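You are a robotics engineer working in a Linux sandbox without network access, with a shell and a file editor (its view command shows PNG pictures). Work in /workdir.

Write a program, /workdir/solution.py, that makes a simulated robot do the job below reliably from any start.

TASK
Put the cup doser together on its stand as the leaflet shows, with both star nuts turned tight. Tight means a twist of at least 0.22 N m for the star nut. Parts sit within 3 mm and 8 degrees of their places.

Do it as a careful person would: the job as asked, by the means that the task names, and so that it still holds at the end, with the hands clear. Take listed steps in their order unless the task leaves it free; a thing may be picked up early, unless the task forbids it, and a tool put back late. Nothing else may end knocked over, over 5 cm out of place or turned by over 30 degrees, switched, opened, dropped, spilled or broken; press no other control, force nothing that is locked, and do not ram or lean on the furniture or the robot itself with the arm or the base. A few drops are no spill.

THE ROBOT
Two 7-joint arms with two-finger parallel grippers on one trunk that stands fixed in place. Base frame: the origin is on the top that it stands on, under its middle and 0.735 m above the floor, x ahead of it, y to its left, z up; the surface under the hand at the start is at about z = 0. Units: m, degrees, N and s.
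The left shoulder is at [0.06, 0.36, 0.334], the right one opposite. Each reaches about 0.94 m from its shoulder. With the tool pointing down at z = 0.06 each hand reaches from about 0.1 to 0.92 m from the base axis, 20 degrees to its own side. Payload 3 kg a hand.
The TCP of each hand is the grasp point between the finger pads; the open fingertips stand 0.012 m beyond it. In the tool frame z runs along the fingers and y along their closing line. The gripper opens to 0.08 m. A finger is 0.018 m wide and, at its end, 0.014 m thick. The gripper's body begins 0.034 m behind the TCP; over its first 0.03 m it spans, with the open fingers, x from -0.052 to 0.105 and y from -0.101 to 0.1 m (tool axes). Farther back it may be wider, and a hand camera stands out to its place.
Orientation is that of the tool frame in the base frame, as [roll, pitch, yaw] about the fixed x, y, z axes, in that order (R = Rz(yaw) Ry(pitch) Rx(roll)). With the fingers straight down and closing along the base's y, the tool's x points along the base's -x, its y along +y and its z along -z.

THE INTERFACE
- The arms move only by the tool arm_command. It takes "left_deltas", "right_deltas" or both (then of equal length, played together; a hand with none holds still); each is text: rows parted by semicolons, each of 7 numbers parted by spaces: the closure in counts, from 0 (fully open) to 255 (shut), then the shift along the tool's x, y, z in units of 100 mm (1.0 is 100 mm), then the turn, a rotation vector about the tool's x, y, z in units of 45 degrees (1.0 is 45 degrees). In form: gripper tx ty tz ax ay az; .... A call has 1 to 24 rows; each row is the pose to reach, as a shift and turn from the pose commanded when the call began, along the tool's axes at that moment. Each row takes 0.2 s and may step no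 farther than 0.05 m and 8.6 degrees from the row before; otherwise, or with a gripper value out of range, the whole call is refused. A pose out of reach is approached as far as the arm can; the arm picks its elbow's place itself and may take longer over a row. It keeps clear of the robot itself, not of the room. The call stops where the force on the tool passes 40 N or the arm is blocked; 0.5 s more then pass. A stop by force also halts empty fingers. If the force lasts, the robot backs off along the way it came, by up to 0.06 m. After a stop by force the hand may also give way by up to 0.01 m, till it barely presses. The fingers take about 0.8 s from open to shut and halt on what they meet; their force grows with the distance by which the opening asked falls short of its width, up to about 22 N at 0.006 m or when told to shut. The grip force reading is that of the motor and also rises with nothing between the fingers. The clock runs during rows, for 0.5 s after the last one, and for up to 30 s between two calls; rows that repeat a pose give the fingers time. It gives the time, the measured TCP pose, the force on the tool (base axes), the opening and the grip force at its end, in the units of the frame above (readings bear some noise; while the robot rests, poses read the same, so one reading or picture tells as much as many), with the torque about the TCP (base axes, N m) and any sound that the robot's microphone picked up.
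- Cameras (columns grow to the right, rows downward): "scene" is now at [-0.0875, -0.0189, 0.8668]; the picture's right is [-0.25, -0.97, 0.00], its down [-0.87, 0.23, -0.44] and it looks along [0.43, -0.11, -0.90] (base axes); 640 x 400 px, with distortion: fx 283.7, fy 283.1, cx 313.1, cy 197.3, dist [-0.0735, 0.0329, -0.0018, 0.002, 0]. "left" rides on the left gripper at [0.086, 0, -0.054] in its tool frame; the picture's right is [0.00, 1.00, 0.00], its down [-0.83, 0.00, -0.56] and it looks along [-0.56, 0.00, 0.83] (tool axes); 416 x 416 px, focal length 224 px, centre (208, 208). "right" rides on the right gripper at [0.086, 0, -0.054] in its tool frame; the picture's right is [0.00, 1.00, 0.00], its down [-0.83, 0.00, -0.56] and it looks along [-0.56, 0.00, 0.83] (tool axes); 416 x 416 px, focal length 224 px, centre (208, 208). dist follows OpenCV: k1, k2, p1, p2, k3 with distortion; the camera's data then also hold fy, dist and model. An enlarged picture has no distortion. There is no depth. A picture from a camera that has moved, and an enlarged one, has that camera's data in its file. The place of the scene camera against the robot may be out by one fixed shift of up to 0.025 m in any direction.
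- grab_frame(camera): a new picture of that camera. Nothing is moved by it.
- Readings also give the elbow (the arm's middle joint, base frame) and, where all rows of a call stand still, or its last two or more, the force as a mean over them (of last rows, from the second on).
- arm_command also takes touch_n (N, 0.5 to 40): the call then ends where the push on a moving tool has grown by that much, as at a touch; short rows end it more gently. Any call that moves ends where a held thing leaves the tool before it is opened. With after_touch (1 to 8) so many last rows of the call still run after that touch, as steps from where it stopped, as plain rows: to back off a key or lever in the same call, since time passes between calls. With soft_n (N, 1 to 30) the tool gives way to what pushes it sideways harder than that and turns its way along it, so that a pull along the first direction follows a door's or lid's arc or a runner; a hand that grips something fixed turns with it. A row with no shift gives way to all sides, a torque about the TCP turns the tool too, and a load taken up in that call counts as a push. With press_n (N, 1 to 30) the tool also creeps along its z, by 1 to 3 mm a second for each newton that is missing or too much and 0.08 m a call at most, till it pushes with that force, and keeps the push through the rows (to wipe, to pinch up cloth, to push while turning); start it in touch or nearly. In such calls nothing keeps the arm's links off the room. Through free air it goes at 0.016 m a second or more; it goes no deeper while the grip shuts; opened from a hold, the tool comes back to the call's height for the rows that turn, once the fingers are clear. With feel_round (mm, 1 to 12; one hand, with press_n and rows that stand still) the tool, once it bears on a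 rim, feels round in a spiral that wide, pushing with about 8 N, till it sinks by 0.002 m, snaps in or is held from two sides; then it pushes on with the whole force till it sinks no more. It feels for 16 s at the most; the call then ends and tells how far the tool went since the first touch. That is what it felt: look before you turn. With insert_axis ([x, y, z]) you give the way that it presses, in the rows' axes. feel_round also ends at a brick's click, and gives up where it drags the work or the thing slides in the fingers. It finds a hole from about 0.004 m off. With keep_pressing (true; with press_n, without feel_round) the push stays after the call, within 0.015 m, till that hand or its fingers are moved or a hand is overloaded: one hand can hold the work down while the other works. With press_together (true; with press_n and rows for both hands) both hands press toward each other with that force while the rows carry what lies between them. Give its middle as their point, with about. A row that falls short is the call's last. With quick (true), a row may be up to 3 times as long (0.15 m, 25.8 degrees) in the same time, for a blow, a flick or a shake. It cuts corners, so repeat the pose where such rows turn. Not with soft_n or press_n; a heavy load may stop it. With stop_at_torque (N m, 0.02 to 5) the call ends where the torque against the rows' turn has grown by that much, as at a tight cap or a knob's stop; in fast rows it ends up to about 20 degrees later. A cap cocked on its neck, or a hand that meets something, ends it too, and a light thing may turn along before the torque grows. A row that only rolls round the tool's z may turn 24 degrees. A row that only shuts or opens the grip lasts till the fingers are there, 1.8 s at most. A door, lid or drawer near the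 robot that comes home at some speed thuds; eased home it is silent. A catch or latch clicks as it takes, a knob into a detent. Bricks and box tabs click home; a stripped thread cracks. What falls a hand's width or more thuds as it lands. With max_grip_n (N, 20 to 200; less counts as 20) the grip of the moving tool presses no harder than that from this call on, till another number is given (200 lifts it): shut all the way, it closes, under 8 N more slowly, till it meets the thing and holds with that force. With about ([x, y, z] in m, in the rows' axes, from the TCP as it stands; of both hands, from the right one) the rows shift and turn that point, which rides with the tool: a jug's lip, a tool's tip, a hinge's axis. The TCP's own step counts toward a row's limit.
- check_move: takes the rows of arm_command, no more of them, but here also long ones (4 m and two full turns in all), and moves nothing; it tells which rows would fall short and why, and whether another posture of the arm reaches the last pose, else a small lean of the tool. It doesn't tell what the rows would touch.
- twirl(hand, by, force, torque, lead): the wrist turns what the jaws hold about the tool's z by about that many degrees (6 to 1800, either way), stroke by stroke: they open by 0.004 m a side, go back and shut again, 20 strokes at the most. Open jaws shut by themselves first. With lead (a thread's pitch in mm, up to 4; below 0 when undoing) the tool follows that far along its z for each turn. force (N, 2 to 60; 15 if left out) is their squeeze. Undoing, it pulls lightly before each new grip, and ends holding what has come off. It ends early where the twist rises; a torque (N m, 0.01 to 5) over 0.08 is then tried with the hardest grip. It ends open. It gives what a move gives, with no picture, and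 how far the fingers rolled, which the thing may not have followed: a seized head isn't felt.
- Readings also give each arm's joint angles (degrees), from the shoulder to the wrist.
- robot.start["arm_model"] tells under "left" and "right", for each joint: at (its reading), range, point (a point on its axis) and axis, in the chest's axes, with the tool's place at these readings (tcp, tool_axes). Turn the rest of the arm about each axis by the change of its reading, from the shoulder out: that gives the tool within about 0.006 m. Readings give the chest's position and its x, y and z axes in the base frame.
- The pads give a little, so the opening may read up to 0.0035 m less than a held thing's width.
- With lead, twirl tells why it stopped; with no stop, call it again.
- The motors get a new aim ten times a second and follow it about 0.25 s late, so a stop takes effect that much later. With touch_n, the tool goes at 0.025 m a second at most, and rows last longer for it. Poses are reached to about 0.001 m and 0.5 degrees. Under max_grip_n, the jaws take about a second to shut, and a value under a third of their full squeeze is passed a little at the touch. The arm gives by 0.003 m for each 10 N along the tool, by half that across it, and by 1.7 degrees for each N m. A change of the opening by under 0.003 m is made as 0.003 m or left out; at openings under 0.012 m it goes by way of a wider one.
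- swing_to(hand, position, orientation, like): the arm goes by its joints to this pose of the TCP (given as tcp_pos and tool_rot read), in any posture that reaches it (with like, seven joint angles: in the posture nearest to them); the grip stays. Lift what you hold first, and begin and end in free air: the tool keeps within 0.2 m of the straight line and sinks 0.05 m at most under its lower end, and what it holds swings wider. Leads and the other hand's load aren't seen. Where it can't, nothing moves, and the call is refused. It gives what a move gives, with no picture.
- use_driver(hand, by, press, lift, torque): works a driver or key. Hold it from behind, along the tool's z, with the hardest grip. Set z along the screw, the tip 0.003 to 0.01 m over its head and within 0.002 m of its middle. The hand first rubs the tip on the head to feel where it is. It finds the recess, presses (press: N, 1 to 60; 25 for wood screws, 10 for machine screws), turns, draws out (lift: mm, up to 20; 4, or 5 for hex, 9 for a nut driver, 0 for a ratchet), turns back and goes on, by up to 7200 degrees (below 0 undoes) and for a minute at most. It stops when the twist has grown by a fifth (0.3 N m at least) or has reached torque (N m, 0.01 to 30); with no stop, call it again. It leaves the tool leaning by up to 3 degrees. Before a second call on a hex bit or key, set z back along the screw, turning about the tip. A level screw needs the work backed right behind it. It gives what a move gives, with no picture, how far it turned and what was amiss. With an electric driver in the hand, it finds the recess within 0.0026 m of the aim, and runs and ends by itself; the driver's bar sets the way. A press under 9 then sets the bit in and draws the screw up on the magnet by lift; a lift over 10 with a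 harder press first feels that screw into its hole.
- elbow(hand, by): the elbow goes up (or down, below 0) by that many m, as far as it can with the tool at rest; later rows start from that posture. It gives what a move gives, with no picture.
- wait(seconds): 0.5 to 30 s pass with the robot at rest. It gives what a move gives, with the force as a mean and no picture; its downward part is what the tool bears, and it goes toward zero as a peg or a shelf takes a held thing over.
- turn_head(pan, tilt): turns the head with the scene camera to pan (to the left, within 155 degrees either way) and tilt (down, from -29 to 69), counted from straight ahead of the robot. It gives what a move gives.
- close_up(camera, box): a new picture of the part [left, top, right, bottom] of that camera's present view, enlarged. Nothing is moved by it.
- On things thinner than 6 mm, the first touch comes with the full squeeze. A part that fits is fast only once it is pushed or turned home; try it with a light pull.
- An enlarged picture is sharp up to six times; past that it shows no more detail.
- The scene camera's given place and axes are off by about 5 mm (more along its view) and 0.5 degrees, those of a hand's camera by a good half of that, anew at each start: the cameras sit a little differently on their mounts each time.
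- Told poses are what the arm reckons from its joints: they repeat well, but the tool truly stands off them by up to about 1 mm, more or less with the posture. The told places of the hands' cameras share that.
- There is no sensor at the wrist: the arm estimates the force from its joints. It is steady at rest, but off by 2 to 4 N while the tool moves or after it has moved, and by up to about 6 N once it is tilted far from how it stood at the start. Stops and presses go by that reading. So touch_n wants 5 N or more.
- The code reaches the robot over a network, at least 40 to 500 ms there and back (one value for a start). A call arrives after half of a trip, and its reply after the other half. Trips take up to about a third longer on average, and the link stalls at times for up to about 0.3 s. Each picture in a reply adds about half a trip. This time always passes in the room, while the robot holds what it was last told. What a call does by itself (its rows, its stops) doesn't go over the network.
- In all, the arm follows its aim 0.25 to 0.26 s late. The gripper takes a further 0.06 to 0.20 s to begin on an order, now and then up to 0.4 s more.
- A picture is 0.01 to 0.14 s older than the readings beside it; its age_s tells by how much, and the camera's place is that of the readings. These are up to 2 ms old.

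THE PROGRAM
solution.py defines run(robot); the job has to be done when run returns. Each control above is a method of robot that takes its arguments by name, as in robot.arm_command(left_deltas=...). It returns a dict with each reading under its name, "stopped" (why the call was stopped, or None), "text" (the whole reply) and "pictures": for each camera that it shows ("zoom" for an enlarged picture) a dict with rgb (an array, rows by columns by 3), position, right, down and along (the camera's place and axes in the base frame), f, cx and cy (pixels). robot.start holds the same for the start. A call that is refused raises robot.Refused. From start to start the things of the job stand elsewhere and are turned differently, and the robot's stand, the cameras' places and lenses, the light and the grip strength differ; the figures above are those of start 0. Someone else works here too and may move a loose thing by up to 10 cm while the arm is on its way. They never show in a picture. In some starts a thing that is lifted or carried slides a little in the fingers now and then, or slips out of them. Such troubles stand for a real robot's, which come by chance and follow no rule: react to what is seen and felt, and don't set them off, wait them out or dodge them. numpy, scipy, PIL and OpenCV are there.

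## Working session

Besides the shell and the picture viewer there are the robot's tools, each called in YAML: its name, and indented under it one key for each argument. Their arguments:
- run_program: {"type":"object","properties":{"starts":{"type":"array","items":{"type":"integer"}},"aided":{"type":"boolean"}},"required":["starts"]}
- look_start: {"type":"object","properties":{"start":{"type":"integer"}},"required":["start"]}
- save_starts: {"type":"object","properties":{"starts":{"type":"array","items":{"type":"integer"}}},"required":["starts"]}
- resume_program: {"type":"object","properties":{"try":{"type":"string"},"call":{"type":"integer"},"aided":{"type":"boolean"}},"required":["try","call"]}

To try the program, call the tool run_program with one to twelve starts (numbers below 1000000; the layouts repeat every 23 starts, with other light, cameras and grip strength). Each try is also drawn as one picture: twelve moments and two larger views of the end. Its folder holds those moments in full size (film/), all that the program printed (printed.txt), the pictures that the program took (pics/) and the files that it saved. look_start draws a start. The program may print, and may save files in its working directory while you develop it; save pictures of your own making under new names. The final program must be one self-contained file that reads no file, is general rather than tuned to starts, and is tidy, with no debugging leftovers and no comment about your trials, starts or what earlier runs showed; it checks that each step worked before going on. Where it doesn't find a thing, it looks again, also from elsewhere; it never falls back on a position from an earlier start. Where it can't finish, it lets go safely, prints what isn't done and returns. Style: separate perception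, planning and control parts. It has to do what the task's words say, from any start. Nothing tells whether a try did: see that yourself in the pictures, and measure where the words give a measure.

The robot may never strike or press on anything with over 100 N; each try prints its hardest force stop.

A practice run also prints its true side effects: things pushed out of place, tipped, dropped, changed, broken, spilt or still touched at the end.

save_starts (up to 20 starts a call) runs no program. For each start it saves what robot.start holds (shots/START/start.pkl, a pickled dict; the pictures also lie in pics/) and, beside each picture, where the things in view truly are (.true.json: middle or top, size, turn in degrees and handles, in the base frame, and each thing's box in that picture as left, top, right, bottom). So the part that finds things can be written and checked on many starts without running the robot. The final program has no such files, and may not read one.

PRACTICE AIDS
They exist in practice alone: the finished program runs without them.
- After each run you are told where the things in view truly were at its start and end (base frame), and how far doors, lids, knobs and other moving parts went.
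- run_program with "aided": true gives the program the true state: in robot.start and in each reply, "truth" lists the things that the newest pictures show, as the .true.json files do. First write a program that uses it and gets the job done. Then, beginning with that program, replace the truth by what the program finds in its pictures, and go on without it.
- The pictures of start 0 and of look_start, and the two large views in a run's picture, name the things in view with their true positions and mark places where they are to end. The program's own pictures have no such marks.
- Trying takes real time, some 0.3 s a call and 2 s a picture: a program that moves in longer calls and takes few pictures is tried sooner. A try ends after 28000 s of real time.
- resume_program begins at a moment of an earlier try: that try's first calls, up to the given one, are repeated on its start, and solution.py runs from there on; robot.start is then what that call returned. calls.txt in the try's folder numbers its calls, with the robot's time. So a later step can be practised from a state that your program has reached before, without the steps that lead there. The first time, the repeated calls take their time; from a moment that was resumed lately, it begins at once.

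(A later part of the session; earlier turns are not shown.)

```bash
cd /workdir && cat src/p2_perception.py
```

```text
# --------------------------------------------------------------------------------------
# Perception
# --------------------------------------------------------------------------------------

class Picture:
    """A picture without distortion, with its camera's pose in the base frame."""

    def __init__(self, rgb, pose, focal, centre):
        self.rgb, self.pose, self.focal, self.centre = rgb, pose, focal, np.array(centre)
        self.size = np.array(rgb.shape[1::-1])
        self.smooth = cv2.GaussianBlur(rgb.astype(np.float32), (0, 0), 0.8)
        dx, dy = (cv2.Sobel(self.smooth, cv2.CV_32F, *order, scale=1 / 8) for order in ((1, 0), (0, 1)))
        energy = (dx * dx + dy * dy).sum(2)
        self.noise = max(1.0, 1.5 * np.sqrt(np.median(energy)))
        # Edge direction as a doubled angle, so that the sign of the contrast does not matter.
        self.field = (((dx * dx - dy * dy).sum(2) + 2j * (dx * dy).sum(2))
                      / (energy + (2.5 * self.noise) ** 2)).astype(np.complex64)

    @classmethod
    def from_reply(cls, data):
        axes = Rotation.from_matrix(np.c_[data['right'], data['down'], data['along']]).as_matrix()
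        return cls(np.asarray(data['rgb']), make_pose(data['position'], axes), data['f'],
                   (data['cx'] - 0.5, data['cy'] - 0.5))

    @property
    def eye(self):
        return self.pose[:3, 3]

    def seen_from(self, pose):
        picture = copy.copy(self)
        picture.pose = pose
        return picture

    def reduced(self, point, pixel):
        """This picture, made coarser if a pixel covers less than `pixel` at the point."""
        scale = self.pixel_size(point) / pixel
        if scale > 0.8:
            return self
        rgb = cv2.resize(self.rgb, None, fx=scale, fy=scale, interpolation=cv2.INTER_AREA)
        return Picture(rgb, self.pose, self.focal * scale, (self.centre + 0.5) * scale - 0.5)

    def pixel_size(self, point):
        return max((point - self.eye) @ self.pose[:3, 2], 0.02) / self.focal

    def project(self, points):
        local = apply(inverse(self.pose), points)
        return self.centre + self.focal * local[..., :2] / np.maximum(local[..., 2:], 1e-3)

    def contains(self, pixels, border=2):
        return np.all((pixels > border) & (pixels < self.size - 1 - border), axis=-1)

    def on_plane(self, pixel, z):
        """Where a pixel's ray meets a level plane."""
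        ray = self.pose[:3, :3] @ np.r_[(pixel - self.centre) / self.focal, 1]
        return self.eye + ray * (z - self.eye[2]) / min(ray[2], -1e-3)

    def normals(self, points, directions):
        along = self.project(points + 0.1 * MM * directions) - self.project(points)
        return np.c_[along[:, 1], -along[:, 0]] / (np.hypot(*along.T)[:, None] + 1e-12)

    def unhidden(self, points, bodies, grow=0.5 * MM):
        free = self.contains(self.project(points))
        for body in bodies:
            if free.any():
                local = inverse(body.pose)
                free[free] = ~body.shape.hides(apply(local, points[free]), apply(local, self.eye), grow)
        return free

    def edges(self, body, others=()):
        """The edge points of a body that show, their directions, and their share of all that face the camera."""
        eye = apply(inverse(body.pose), self.eye)
        points, directions = body.shape.edges(eye)
        facing = ~body.shape.hides(points, eye, -0.3 * MM)
        points, directions = apply(body.pose, points[facing]), directions[facing] @ body.pose[:3, :3].T
        free = self.unhidden(points, others)
        return points[free], directions[free], free.mean()

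    def masks(self):
        """For each colour, how well each pixel has it. Glare may be brass or orange."""
        hue, saturation, value = cv2.split(cv2.cvtColor(self.smooth / 255, cv2.COLOR_RGB2HSV))
        green = (hue > 80) & (hue < 185) & (saturation > 0.12) & (value > 0.15)
        level, tint = (np.median(value[green]), np.median(saturation[green])) if green.mean() > 0.02 else (0.5, 0.25)
        strong = (saturation > 0.4) & (value > 0.12)
        dark = (value < 0.62 * level) & ~(strong & ~green)
        glare = 0.4 * ((value > 0.97) & (saturation < 0.45) & ~green)
        masks = {'red': strong & ((hue < 12) | (hue > 340)), 'blue': (saturation > 0.3) & (hue > 195) & (hue < 250),
                 'orange': np.maximum(strong & (hue >= 10) & (hue < 35), glare),
                 'brass': np.maximum(strong & (hue >= 33) & (hue < 75), glare),
                 'green': green, 'dark': dark, 'grey': dark | (saturation < 0.65 * tint),
                 'pale': (saturation < 0.25) & (value > 0.6 * level) & ~(green & (value < 1.2 * level))}
        return {colour: mask.astype(np.float32) for colour, mask in masks.items()}

    def silhouette(self, body):
        region = np.zeros(self.rgb.shape[:2], np.uint8)
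        for block in body.shape.blocks:
            pixels = np.clip(self.project(apply(body.pose, block.surface)), -4000, 4000)
            cv2.fillConvexPoly(region, cv2.convexHull(np.round(pixels).astype(np.int32)), 1)
        return region > 0

    def colour_share(self, body, colour=None):
        """How much of the area that a part covers has its colour, or another one."""
        region = self.silhouette(body)
        return self.masks[colour or body.kind.colour][region].mean() if region.any() else 0.0


def sample(image, pixels):
    pixels = pixels.astype(np.float32)
    return cv2.remap(image, pixels[..., 0], pixels[..., 1], cv2.INTER_LINEAR, borderMode=cv2.BORDER_REPLICATE)


def edge_offsets(picture, pixels, normals, reach):
    """Offsets and strengths of the colour steps that lie across each edge point, within `reach` pixels."""
    steps = np.arange(-reach - 1, reach + 1.01, 0.5)
    across = pixels[:, None] + normals[:, None] * steps[:, None]
    along = np.c_[-normals[:, 1], normals[:, 0]][:, None]
    rows = [sample(picture.smooth, across + k * along) for k in (-1, 0, 1)]
    profile = sum(rows) / 3
    slope = np.linalg.norm(profile[:, 2:] - profile[:, :-2], axis=2)
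    drift = np.linalg.norm(rows[2] - rows[0], axis=2)[:, 2:-2] / 2
    before, here, after = slope[:, :-2], slope[:, 1:-1], slope[:, 2:]
    peak = (here >= before) & (here > after) & (here > 1.2 * picture.noise) & (drift < 0.6 * here)
    offsets = steps[2:-2] + 0.25 * (before - after) / np.minimum(before - 2 * here + after, -1e-6)
    return np.where(peak, offsets, 0), peak * here ** 2 / (here ** 2 + (3 * picture.noise) ** 2)


@dataclass
class Match:
    picture: Picture
    body: Body
    support: float    # how well the picture's edges bear out the model's, from 0 to 1
    shown: float      # the share of the model's edges that is in view

    def colour(self):
        return self.picture.colour_share(self.body)

    @property
    def likely(self):
        """Good enough for a part that is expected there."""
        return self.support > 0.72 - 0.3 * self.shown and self.shown > 0.3 and self.colour > 0.4 * self.body.kind.share

    @property
    def sure(self):
        return self.likely and self.colour > self.body.kind.share

    @property
    def merit(self):
        return self.support * min(1, 0.4 + self.shown) + 0.3 * min(self.colour, 0.5)


@dataclass
class Play:
    """How far a pose may be from the one expected: along and about the given axes, at a pivot."""
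    along: tuple
    about: tuple
    axes: np.ndarray = None
    pivot: np.ndarray = None


def fit(picture, body, play, others=(), expected=None, reach=2 * MM):
    """Moves a body, within its play about the expected pose, until its edges lie on the picture's."""
    expected = body.pose if expected is None else expected
    axes = np.eye(3) if play.axes is None else play.axes
    pivot = apply(inverse(expected), apply(expected, body.shape.middle) if play.pivot is None else play.pivot)
    # The last unknown is the model's scale, as blur makes outlines look a little larger or smaller.
    stiffness = 1 / np.r_[play.along, play.about, 0.1 * MM / body.shape.radius] ** 2
    pixel = picture.pixel_size(body.middle)
    tolerance, noise = max(0.9, 0.35 * MM / pixel), max(1.0, 0.4 * MM / pixel)
    pose, scale, support, shown = body.pose, 0.0, 0.0, 0.0
    for width in (max(2.5, reach / pixel), max(2.5, reach / pixel / 2), max(2, 2 * tolerance)):
        points, directions, shown = picture.edges(body.moved(pose), others)
        if len(points) < 12:
            return Match(picture, body.moved(pose), 0.0, 0.0)
        local, normals = apply(inverse(pose), points) - pivot, picture.normals(points, directions)
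        origin = picture.project(apply(pose, pivot + local * (1 + scale)))
        offsets, strengths = edge_offsets(picture, origin, normals, width)
        for window in np.geomspace(width, max(tolerance, width / 3), 4):
            centre = apply(pose, pivot)
            arms = local @ pose[:3, :3].T * (1 + scale)
            pixels = picture.project(centre + arms)
            gaps = offsets - ((pixels - origin) * normals).sum(1)[:, None]
            weights = strengths / (1 + (gaps / window) ** 2) ** 2
            nearest = np.arange(len(gaps)), weights.argmax(1)
            gaps, weights = gaps[nearest], weights[nearest]
            depth = (centre + arms - picture.eye) @ picture.pose[:3, 2]
            gradient = (np.c_[picture.focal * normals, -((pixels - picture.centre) * normals).sum(1)]
                        @ picture.pose[:3, :3].T / depth[:, None])
            jacobian = np.c_[gradient @ axes, np.radians(np.cross(arms, gradient)) @ axes, (gradient * arms).sum(1)]
            error = np.r_[(centre - apply(expected, pivot)) @ axes, rotation_vector(pose @ inverse(expected)) @ axes, scale]
            weighted = jacobian.T * weights / noise ** 2
            step = np.linalg.solve(weighted @ jacobian + np.diag(stiffness), weighted @ gaps - stiffness * error)
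            pose = make_pose(centre + axes @ step[:3], spin(axes @ step[3:6])) @ shift(*-centre) @ pose
            scale += step[6]
        support = (strengths * np.exp(-0.5 * ((offsets - (jacobian @ step + ((pixels - origin) * normals).sum(1))[:, None])
                                              / tolerance) ** 2)).max(1).mean()
    return Match(picture, body.moved(pose), support, shown)


def sweep(picture, body, reach, others=()):
    """Slides a body's edges over the picture by up to `reach` pixels; gives the score of each shift."""
    points, directions, _ = picture.edges(body, others)
    scores = np.zeros((2 * reach + 1,) * 2, np.float32)
    if len(points) < 12:
        return scores
    chosen = np.linspace(0, len(points) - 1, min(len(points), 110)).astype(int)
    points, normals = points[chosen], picture.normals(points[chosen], directions[chosen])
    field = np.pad(picture.field, reach)
    for (u, v), wanted in zip(np.round(picture.project(points)).astype(int), (normals @ [1, -1j]) ** 2):
        scores += (field[v:v + 2 * reach + 1, u:u + 2 * reach + 1] * np.complex64(wanted)).real
    return scores / len(points)


def best_shifts(picture, body, reach, least, others=()):
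    """The level shifts of a body at which its edges match best, as (score, body) pairs."""
    scores = sweep(picture, body, reach, others)
    peaks = np.argwhere((scores >= cv2.dilate(scores, np.ones((9, 9)))) & (scores > least))
    middle = body.middle
    return [(scores[v, u], body.moved(shift(*picture.on_plane(picture.project(middle) + (u - reach, v - reach), middle[2])
                                            - middle) @ body.pose)) for v, u in peaks]


ON_TABLE = Play((0.02, 0.02, 1.5 * MM), (0.3, 0.3, 20))
UNDER_HAND = Play((0.02, 0.02, 0.5 * MM), (0.2, 0.2, 20))


def rest_poses(kind, tilt, level):
    """The poses on a level, above the origin, in which a part with that tilt looks different."""
    repeats = 1 if tilt % 180 else kind.symmetry
    yaws = np.arange(0, 360 / repeats, np.degrees(3.5 * MM / kind.shape.radius)) if repeats else [0]
    return [shift(z=level) @ resting(kind, yaw, tilt) for yaw in yaws]


def in_reach(place, slack):
    return -0.08 - slack < place[0] < 0.8 + slack and abs(place[1]) < 1.1 + slack


def search(picture, kind, rests, wanted=in_reach, others=(), cell=0.07, play=ON_TABLE):
    """Looks all over a picture for a kind of thing in any of its rest poses, at places that are `wanted`."""
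    reach = max(8, int(cell * picture.focal))
    colour = cv2.integral(picture.masks[kind.colour])
    found = []
    for pixel in itertools.product(*(np.arange(reach, size + reach, 2 * reach) for size in picture.size)):
        pixel = np.minimum(pixel, picture.size - reach)
        place = picture.on_plane(pixel, apply(rests[0], kind.shape.middle)[2])
        extent = kind.shape.radius / picture.pixel_size(place)
        (u0, v0), (u1, v1) = np.clip([pixel - reach - extent / 2, pixel + reach + extent / 2], 0, picture.size).astype(int)
        coloured = colour[v1, u1] - colour[v0, u1] - colour[v1, u0] + colour[v0, u0]
        if coloured < 0.08 * extent ** 2 or not wanted(place, 1.5 * cell * np.linalg.norm(place - picture.eye)):
            continue
        for rest in rests:
            middle = apply(rest, kind.shape.middle)
            body = part_at(kind, shift(*picture.on_plane(pixel, middle[2]) - middle) @ rest)
            found += best_shifts(picture, body, reach, 0.27)
    matches, tried = [], []
    for _, body in sorted(found, key=lambda pair: -pair[0]):
        crowded = sum(np.linalg.norm(body.middle - middle) < kind.shape.radius / 2 for middle in tried) >= 3
        if not crowded and wanted(body.middle, 0) and picture.colour_share(body) > 0.7 * kind.share:
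            tried.append(body.middle)
            matches.append(fit(picture, body, play, others))
    return [match for match in matches if match.sure]


def overlap(a, b):
    """Whether two bodies claim the same room."""
    distance = np.linalg.norm(a.middle - b.middle)
    if distance > a.shape.radius + b.shape.radius:
        return False
    return distance < min(a.shape.radius, b.shape.radius) / 2 or any(
        one.shape.distance(apply(inverse(one.pose), np.vstack([other.surface, other.middle])), 0) < -3 * MM
        for one, other in ((a, b), (b, a)))


def explained(match, body):
    """Whether a match claims the room of a body, or much of the same part of the picture."""
    if np.linalg.norm(match.body.middle - body.middle) > 0.1 + body.shape.radius:
        return False
    return overlap(match.body, body) or match.picture.silhouette(body)[match.picture.silhouette(match.body)].mean() > 0.4


def best_apart(matches, taken=()):
    """Keeps, of the matches that exclude each other, the one that is best borne out."""
    kept = []
    for match in sorted(matches, key=lambda match: -match.merit):
        if not (any(overlap(match.body, body) for body in taken) or any(explained(match, other.body) for other in kept)):
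            kept.append(match)
    return kept


def find_parts(pictures, others, sought, supports):
    """Looks for kinds of parts, each with a tilt, on supports, each a level with a test for the places on it."""
    return best_apart([match for picture in pictures for kind, tilt in sought for level, wanted in supports
                       for match in search(picture, kind, rest_poses(kind, tilt, level), wanted, others)], others)


def locate(picture, body, play, others=(), reach=0.015, poses=None):
    """Finds a body that is expected within `reach` of its pose, or of one of several poses."""
    coarse = picture.reduced(body.middle, 0.6 * MM)
    pixels = int(reach / coarse.pixel_size(body.middle)) + 1
    shifts = [pair for pose in poses or [body.pose] for pair in best_shifts(coarse, body.moved(pose), pixels, 0.1, others)]
    starts = [body] + [start for _, start in sorted(shifts, key=lambda pair: -pair[0])[:12 if poses else 3]
                       if not close(start.pose, body.pose, 1.5 * MM, 0.5)]
    return max((fit(picture, start, play, others) for start in starts), key=lambda match: match.support)


def find_stand(overview):
    """Finds the stand by its round pad, then by the whole of it."""
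    pads = best_apart(search(overview, Kind('pad', Shape(STAND.blocks[1]), 'pale', 0.4), [np.eye(4)]))
    matches = []
    for pad in pads[:6]:
        turned = [Body(STAND, shift(*pad.body.pose[:3, 3]) @ turn(z=angle)) for angle in range(0, 360, 3)]
        best = max(turned, key=lambda body: sweep(overview, body, 1).max())
        matches.append(fit(overview, best, Play((0.02, 0.02, 0.01), (0.3, 0.3, 20))))
    return max((match for match in matches if match.support > 0.45), key=lambda match: match.support, default=None)


def find_sides(overview, stand):
    """Where the table's top ends, to the right and to the left of the stand."""
    sides = []
    for sign in (-1, 1):
        ys = stand.pose[1, 3] + sign * np.arange(0.35, 1.0, 0.005)
        grid = np.stack(np.broadcast_arrays(np.arange(0.15, 0.7, 0.01), ys[:, None], 0), -1)
        beyond = sample(overview.masks['green'], overview.project(grid)).mean(1) < 0.15
        sides.append(ys[beyond.argmax() if beyond.any() else -1])
    return np.array(sides)


def still_there(part, pictures, others):
    """Whether a part is seen where it was, or that place is hidden."""
    picture = min(pictures, key=lambda picture: np.abs(picture.project(part.middle) / picture.size - 0.5).max())
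    return picture.colour_share(part, 'green') < 0.1 or fit(picture, part, UNDER_HAND, others).likely


def find_leaflets(overview):
    rests = [turn(z=angle) @ LEAFLET_SLOPE for angle in range(-40, 41, 4)]
    matches = search(overview, Kind('leaflet', LEAFLET, 'pale', 0.7), rests, play=Play((0.05, 0.05, 0.005), (1, 1, 20)))
    return [match.body for match in best_apart(matches) if match.support > 0.5]


def calibrate(views, stand):
    """From matches of the stand seen from several sides: how the camera sits on its mount, and the stand's pose."""
    samples = []
    for view in views:
        points, directions, _ = view.picture.edges(view.body)
        samples.append((view.picture, apply(inverse(view.body.pose), points), view.picture.project(points),
                        view.picture.normals(points, directions)))

    def unpack(x):
        return (make_pose(x[:3] * MM, spin(x[3:6])),
                make_pose(stand.pose[:3, 3] * (1, 1, 0) + x[6:9] * MM, spin(x[9:12]) @ spin([0, 0, heading(stand.pose)])))

    def residuals(x):
        mount, pose = unpack(x)
        gaps = [((picture.project(apply(picture.pose @ inverse(picture.pose @ mount) @ pose, points)) - pixels)
                 * normals).sum(1) for picture, points, pixels, normals in samples]
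        return np.concatenate(gaps + [x / (3, 3, 4, 0.4, 0.4, 0.4, 50, 50, 0.05, 0.03, 0.03, 20)])

    mount, pose = unpack(least_squares(residuals, np.zeros(12)).x)
    return mount, stand.moved(pose)
```

```bash
cd /workdir && cat src/p1_geometry.py
```

```text
"""Assembles the cup doser on its stand, in the order of the leaflet.

Sections: geometry (poses and measured shapes), perception (edge models matched to
pictures), planning (reach and clearance), control (the arms) and the job itself.
Lengths are in metres and angles in degrees, except that shapes are given in millimetres.
"""
import copy
import functools
import itertools
from dataclasses import dataclass

import cv2
import numpy as np
from scipy.optimize import least_squares
from scipy.spatial import cKDTree
from scipy.spatial.transform import Rotation

MM = 0.001


# --------------------------------------------------------------------------------------
# Geometry
# --------------------------------------------------------------------------------------

def make_pose(position=(0, 0, 0), rotation=np.eye(3)):
    pose = np.eye(4)
    pose[:3, :3], pose[:3, 3] = rotation, position
    return pose


def shift(x=0.0, y=0.0, z=0.0):
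    return make_pose((x, y, z))


def spin(rotation_vector):
    return Rotation.from_rotvec(rotation_vector, degrees=True).as_matrix()


def turn(x=0.0, y=0.0, z=0.0):
    return make_pose(rotation=spin([x, y, z]))


def rotation_vector(pose):
    return Rotation.from_matrix(pose[:3, :3]).as_rotvec(degrees=True)


def inverse(pose):
    return make_pose(-pose[:3, :3].T @ pose[:3, 3], pose[:3, :3].T)


def apply(pose, points):
    return np.asarray(points) @ pose[:3, :3].T + pose[:3, 3]


def heading(pose):
    return np.degrees(np.arctan2(pose[1, 0], pose[0, 0]))


def lean(pose):
    """Angle between a pose's z axis and the vertical."""
    return np.degrees(np.arccos(np.clip(pose[2, 2], -1, 1)))


def bearing(pose):
    """The heading of a pose's z axis if that lies nearly level, otherwise of its x axis."""
    return np.degrees(np.arctan2(*pose[1::-1, 2])) if 45 < lean(pose) < 135 else heading(pose)


def apart(a, b):
    """Distance and angle between two poses."""
    return np.linalg.norm(a[:3, 3] - b[:3, 3]), np.linalg.norm(rotation_vector(inverse(a) @ b))


def close(a, b, distance, angle):
    return all(np.less(apart(a, b), (distance, angle)))


def blend(a, b, share):
    return make_pose(a[:3, 3] + (b[:3, 3] - a[:3, 3]) * share, a[:3, :3] @ spin(rotation_vector(inverse(a) @ b) * share))


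def between(a, b, step, angle):
    """Evenly spaced poses after a, up to and including b."""
    count = int(np.ceil(max(*np.divide(apart(a, b), (step, angle)), 1e-6)))
    return [blend(a, b, share) for share in np.arange(1, count + 1) / count]


def at_level(pose, z):
    return shift(z=z - pose[2, 3]) @ pose


def unit(degrees):
    angle = np.radians(degrees)
    return np.stack([np.cos(angle), np.sin(angle)], -1)


def at_height(points, z):
    return np.c_[points, np.broadcast_to(z, len(points))]


def slab_span(start, direction, half):
    """Where lines enter and leave the slab |s| < half."""
    direction = np.where(np.abs(direction) < 1e-9, 1e-9, direction)
    a, b = (-half - start) / direction, (half - start) / direction
    return np.minimum(a, b), np.maximum(a, b)


class Circle:
    def __init__(self, radius, centre=(0, 0)):
        self.radius, self.centre = radius * MM, np.array(centre) * MM

    def loop(self, spacing):
        """Points along the outline and its directions there."""
        angles = np.linspace(0, 360, max(10, int(2 * np.pi * self.radius / spacing)), endpoint=False)
        return self.centre + self.radius * unit(angles), unit(angles + 90)

    def extremes(self, eye):
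        """The places of the upright edges that are seen from an eye."""
        offset = eye[:2] - self.centre
        if np.hypot(*offset) <= self.radius:
            return np.zeros((0, 2))
        spread = np.arccos(self.radius / np.hypot(*offset)) * np.array([1, -1])
        return self.centre + self.radius * unit(np.degrees(np.arctan2(offset[1], offset[0]) + spread))

    def span(self, start, direction, grow):
        start = start - self.centre
        a, b = (direction ** 2).sum(1) + 1e-14, (start * direction).sum(1)
        root = np.sqrt(np.maximum(b * b - a * ((start ** 2).sum(1) - (self.radius + grow) ** 2), 0))
        return (-b - root) / a, (-b + root) / a

    def distance(self, points):
        return np.hypot(points[:, 0] - self.centre[0], points[:, 1] - self.centre[1]) - self.radius


class Polygon:
    """A convex outline with pairs of parallel sides; the first pair faces along x."""

    def __init__(self, widths, centre=(0, 0)):
        self.halves, self.centre = np.array(widths) * MM / 2, np.array(centre) * MM
        sides = unit(np.arange(2 * len(widths)) * 180 / len(widths))
        self.normals, halves = sides[:len(widths)], np.tile(self.halves, 2)
        self.corners = self.centre + [np.linalg.solve(sides[[i - 1, i]], halves[[i - 1, i]])
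                                      for i in range(len(sides))]

    def loop(self, spacing):
        points, directions = [], []
        for a, b in zip(self.corners, np.roll(self.corners, -1, 0)):
            count = max(2, int(np.hypot(*(b - a)) / spacing))
            points.append(a + np.outer((np.arange(count) + 0.5) / count, b - a))
            directions.append(np.tile((b - a) / np.hypot(*(b - a)), (count, 1)))
        return np.vstack(points), np.vstack(directions)

    def extremes(self, eye):
        return self.corners

    def span(self, start, direction, grow):
        enter, leave = slab_span((start - self.centre) @ self.normals.T, direction @ self.normals.T,
                                 self.halves + grow)
        return enter.max(1), leave.min(1)

    def distance(self, points):
        return (np.abs((points[:, :2] - self.centre) @ self.normals.T) - self.halves).max(1)


def rectangle(x0, x1, y0, y1):
    return Polygon((abs(x1 - x0), abs(y1 - y0)), ((x0 + x1) / 2, (y0 + y1) / 2))


def hexagon(width):
    return Polygon((width,) * 3)


def star(radius, depth, z):
    """Edge points and directions of a six-lobed outline with a lobe along x."""
    angles = np.arange(0, 360, 5.0)
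    points = unit(angles) * (radius + depth * np.cos(np.radians(6 * angles)))[:, None] * MM
    directions = np.roll(points, -1, 0) - np.roll(points, 1, 0)
    return at_height(points, z * MM), at_height(directions / np.hypot(*directions.T)[:, None], 0)


class Block:
    """An upright prism with holes through it. `edges` names those that show in pictures."""

    def __init__(self, outline, bottom, top, holes=(), edges='top bottom sides', spacing=1.5):
        self.outline, self.holes, self.edges = outline, holes, edges
        self.bottom, self.top, self.spacing = bottom * MM, top * MM, spacing * MM

    def loops(self):
        for outline in (self.outline, *self.holes):
            points, directions = outline.loop(self.spacing)
            for name, z in (('top', self.top), ('bottom', self.bottom)):
                if name in self.edges:
                    yield at_height(points, z), at_height(directions, 0)

    def sides(self, eye):
        heights = np.arange(self.bottom + self.spacing, self.top - self.spacing / 2, self.spacing)
        for place in self.outline.extremes(eye) if 'sides' in self.edges else ():
            yield at_height(np.tile(place, (len(heights), 1)), heights), np.tile([0, 0, 1.0], (len(heights), 1))

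    def hides(self, points, sight, grow):
        enter, leave = slab_span(points[:, 2] - (self.top + self.bottom) / 2, sight[:, 2],
                                 (self.top - self.bottom) / 2 + grow)
        near, far = self.outline.span(points[:, :2], sight[:, :2], grow)
        enter, leave = np.maximum(np.maximum(enter, near), 0), np.minimum(np.minimum(leave, far), 1)
        hidden = enter < leave
        for hole in self.holes if hidden.any() else ():
            near, far = hole.span(points[:, :2], sight[:, :2], -grow)
            hidden &= (near > enter) | (far < leave)
        return hidden

    def distance(self, points):
        return np.maximum(self.outline.distance(points),
                          np.maximum(points[:, 2] - self.top, self.bottom - points[:, 2]))

    def surface(self):
        spacing = max(4 * MM, 1.5 * self.spacing)
        rim = np.vstack([self.outline.loop(spacing)[0], getattr(self.outline, 'corners', np.zeros((0, 2)))])
        levels = np.linspace(self.bottom, self.top, int((self.top - self.bottom) / (1.5 * spacing)) + 2)
        face = np.array(list(itertools.product(*(np.arange(a, b, 1.5 * spacing)
                                                 for a, b in zip(rim.min(0), rim.max(0))))))
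        return np.vstack([at_height(rim, z) for z in levels]
                         + [at_height(face[self.outline.distance(face) < 0], self.top)])


class Shape:
    """A rigid body made of blocks, with the edges by which it is recognised."""

    def __init__(self, *blocks, loops=()):
        self.blocks = blocks
        self.loops = [loop for block in blocks for loop in block.loops()] + list(loops)
        self.surface = np.vstack([block.surface for block in blocks])
        self.low, self.high = self.surface.min(0), self.surface.max(0)
        self.middle, self.height = (self.low + self.high) / 2, self.high[2]
        self.radius = np.linalg.norm(self.surface - self.middle, axis=1).max()

    def edges(self, eye):
        lines = self.loops + [side for block in self.blocks for side in block.sides(eye)]
        return np.vstack([points for points, _ in lines]), np.vstack([along for _, along in lines])

    def hides(self, points, eye, grow):
        """Which of the points this shape, thickened by `grow`, hides from the eye."""
        return np.any([block.hides(points, eye - points, grow) for block in self.blocks], axis=0)

    def distance(self, points, limit):
        """How near the points come to this shape (below zero: inside it), up to `limit`."""
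        points = points[np.all((points > self.low - limit) & (points < self.high + limit), axis=1)]
        return min(block.distance(points[(points[:, 2] > block.bottom - limit) & (points[:, 2] < block.top + limit)])
                   .min(initial=limit) for block in self.blocks)


def tube(inner, outer, bottom, top, **options):
    return Block(Circle(outer), bottom, top, [Circle(inner)], **options)


def box(x0, x1, y0, y1, bottom, top, edges='', **options):
    return Block(rectangle(x0, x1, y0, y1), bottom, top, edges=edges, **options)


def disc(hole_radius, hub_radius):
    holes = [Circle(hole_radius, HOLE_CIRCLE / MM * unit(60 * i)) for i in range(6)]
    return Shape(Block(Circle(77.7), 0, 6, holes, edges='top', spacing=3),
                 Block(Circle(hub_radius), 6, 26, [hexagon(24.3)], edges='top sides', spacing=2))


@functools.lru_cache(maxsize=64)
def hand_shape(opening):
    """The gripper with its camera, in the tool frame."""
    half = opening / MM / 2
    fingers = [box(-wide, wide, side * (half + inner), side * (half + outer), back, front)
               for side in (1, -1)
               for wide, inner, outer, back, front in ((9, 0, 14.5, -6, 12), (10, 6, 21, -14, -6),
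                                                       (10.5, 11, 26.5, -34, -14))]
    return Shape(*fingers, box(-22, 22, -103, 103, -118, -34, spacing=8), box(-53, -22, -17, 17, -81, -43),
                 box(69, 106, -14, 14, -83, -46), box(22, 69, -8, 8, -98, -70),
                 Block(Circle(47), -290, -95, edges='', spacing=12),
                 box(-35, 35, 0, 90, -162, -118, spacing=12))


HOLE_CIRCLE = 55 * MM
POST = 112 * MM

# The stand's origin is under the shaft, and its x axis points at the post.
STAND = Shape(box(-95, 144.5, -99, 88, 0, 12, edges='top', spacing=4),
              Block(Circle(79.8), 12, 16, edges='top', spacing=3),
              Block(hexagon(24), 16, 87.5, spacing=2), Block(hexagon(19), 87.5, 91, edges='top'),
              Block(Circle(3.9), 91, 107, edges='sides'),
              Block(Polygon((14, 14), (112, 0)), 12, 100, spacing=2),
              Block(Polygon((10, 10), (112, 0)), 100, 103, edges='top'),
              Block(Circle(3.9, (112, 0)), 103, 119, edges='sides'))

# The leaflet's origin is the middle of its lower edge; its z axis is the printed side.
LEAFLET = Shape(box(0, 305, -210, 210, -4, 0, edges='top', spacing=6))
LEAFLET_SLOPE = turn(y=-63.5)
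LEAFLET_PROP = Shape(*(box(0.5 * z, 190 - 0.3 * z, -210, 210, z - 25, z, spacing=10) for z in range(25, 226, 25)))

# The room that is left to whatever stands beside the table. Its x axis points away from the table's edge.
BESIDE = Shape(box(25, 725, -550, 550, 0, 290, spacing=10))


def mast_x(z):
    """Where the mast, which leans back, stands at a height."""
    return -0.13 * (z - 0.11)


# The mast and the arms' bases, the latter with the berth that the robot itself gives them.
TRUNK = Shape(Block(Circle(48), 0, 92, edges='', spacing=4), box(-108, 71, -30, 30, 90, 110, spacing=3),
              *(Block(Circle(22, (mast_x(z * MM) / MM, 0)), z, z + 60, edges='', spacing=6) for z in range(110, 660, 60)),
              *(block for y in (-360, 360) for block in (
                  Block(Circle(80, (60, y)), 150, 420, edges='', spacing=6),
                  Block(Circle(104, (60, y)), 0, 152, edges='', spacing=5),
                  box(-95, 60, y - 104, y + 104, 0, 152, spacing=5))))


@dataclass(frozen=True, eq=False)
class Kind:
    """A kind of part. Its origin is the middle of its underside, as it is fitted."""
    name: str
    shape: Shape
    colour: str
    share: float          # the least share of its area that shows this colour
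    symmetry: int = 1     # how many turns about z look alike; 0 for a round part
    width: float = 0.0    # across the place where it is gripped
    overlap: float = 0.0  # how far the fingertips reach down past its top
    tumbles: tuple = ()   # the tilts, other than upright, at which it comes to rest
    push_fit: bool = False


RING = Kind('thrust ring', Shape(tube(14.5, 21.7, 0, 10)), 'brass', 0.08, 0, 44 * MM, 8 * MM)
SLEEVE = Kind('post sleeve', Shape(tube(10.25, 14.8, 0, 71, spacing=2)), 'dark', 0.05, 0, 30 * MM, 13 * MM, (90,))
CUP_DISC = Kind('cup disc', disc(15.3, 20.2), 'pale', 0.3, 6, 41 * MM, 11 * MM)
CUP = Kind('dosing cup', Shape(tube(13.7, 15, 0, 38.5), tube(15, 18.4, 14.5, 17)),
           'dark', 0.15, 0, 30 * MM, 12 * MM, (99, 180))
SPACER = Kind('dose spacer', Shape(tube(14.5, 20.8, 0, 14)), 'orange', 0.1, 0, 42 * MM, 9 * MM)
LINER_DISC = Kind('liner disc', disc(12.3, 20.7), 'pale', 0.3, 6, 42 * MM, 13 * MM)
LINER = Kind('cup liner', Shape(tube(10, 12, 1, 30, edges='bottom sides'), tube(10, 11, 0, 1, edges=''),
                                tube(13, 16.9, 30, 40, edges='top sides'), tube(10, 16.9, 30, 31, edges='bottom')),
             'blue', 0.4, 0, 34 * MM, 8 * MM, (80, 180), push_fit=True)
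SCRAPER = Kind('scraper', Shape(Block(Polygon((29.7, 29.7)), 0, 20, [Polygon((14.7, 14.7))]),
                                box(-78, -15, -7, 7, 11, 20, edges='top bottom sides', spacing=2.5),
                                box(-76, -33, -3, 3, 0, 11)), 'red', 0.45, 1, 30 * MM, 13 * MM)
NUT = Kind('star nut', Shape(Block(Circle(17), 0, 6, edges='bottom'), Block(Circle(17), 6, 20.5, edges=''),
                             loops=[star(16.5, 1.5, 22), star(18.5, 1.5, 20)]),
           'grey', 0.6, 6, 35 * MM, 8 * MM, (90, 180))
KINDS = (RING, SLEEVE, CUP_DISC, CUP, SPACER, LINER_DISC, LINER, SCRAPER, NUT)
LOOK_ALIKES = {SLEEVE, CUP, NUT}


@dataclass(frozen=True, eq=False)
class Seat:
    """Where a part belongs: on the stand, or on the disc that `on` names."""
    kind: Kind
    pose: np.ndarray
    depth: float          # how far the part slides on its shaft or in its hole
    on: Kind = None


def holes(kind, on, z, depth):
    return [Seat(kind, shift(*HOLE_CIRCLE * unit(60 * i), z), depth, on) for i in range(6)]


# The leaflet's steps 2 to 9.
SEATS = [Seat(SLEEVE, shift(POST, 0, 12 * MM), 91 * MM), Seat(RING, shift(z=16 * MM), 75 * MM),
         Seat(CUP_DISC, shift(z=26 * MM), 65 * MM),
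         *holes(CUP, CUP_DISC, -8.5 * MM, 14.5 * MM),
         Seat(SPACER, shift(z=52 * MM), 39 * MM),
         Seat(LINER_DISC, shift(z=66 * MM), 25 * MM),
         *holes(LINER, LINER_DISC, -24 * MM, 30 * MM),
         Seat(SCRAPER, shift(POST, 0, 83 * MM), 20 * MM),
         Seat(NUT, shift(z=92 * MM), 15 * MM), Seat(NUT, shift(POST, 0, 103 * MM), 16 * MM)]


def last_seat(kind):
    return next(seat for seat in reversed(SEATS) if seat.kind is kind)


@dataclass(eq=False)
class Body:
    """A shape at a pose; `kind` is given for the doser's parts."""
    shape: Shape
    pose: np.ndarray
    kind: Kind = None

    @property
    def middle(self):
        return apply(self.pose, self.shape.middle)

    @property
    def surface(self):
        return apply(self.pose, self.shape.surface)

    @property
    def lowest(self):
        return self.surface[:, 2].min()

    def moved(self, pose):
        return Body(self.shape, pose, self.kind)


def part_at(kind, pose):
    return Body(kind.shape, pose, kind)


def grounded(kind, pose):
    """A part's pose, raised or lowered until it touches the table."""
    return shift(z=-apply(pose, kind.shape.surface)[:, 2].min()) @ pose


def resting(kind, yaw, tilt):
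    """A pose on the table. A nut that lies on its side rests on two of its lobes."""
    return grounded(kind, turn(z=yaw) @ turn(y=tilt) @ turn(z=30 if tilt % 180 else 0))


def nearest_rest(kind, pose):
    return min((0, *kind.tumbles), key=lambda tilt: abs(tilt - lean(pose)))


def over(part, pose):
    """A part with the height and attitude of a pose, above the place where it is."""
    return part.moved(shift(*(part.middle - apply(pose, part.shape.middle))[:2]) @ pose)


def at_rest(part, level=0.0):
    """A part, put straight in the nearest of the ways in which it can rest on a level."""
    tilt = nearest_rest(part.kind, part.pose)
    yaw = bearing(part.pose) if part.kind.symmetry or tilt % 180 else 0
    return over(part, shift(z=level) @ resting(part.kind, yaw, tilt))


def end_for_end(part):
    return at_rest(part.moved(part.pose @ shift(z=part.shape.height) @ turn(y=180)), part.lowest)
```

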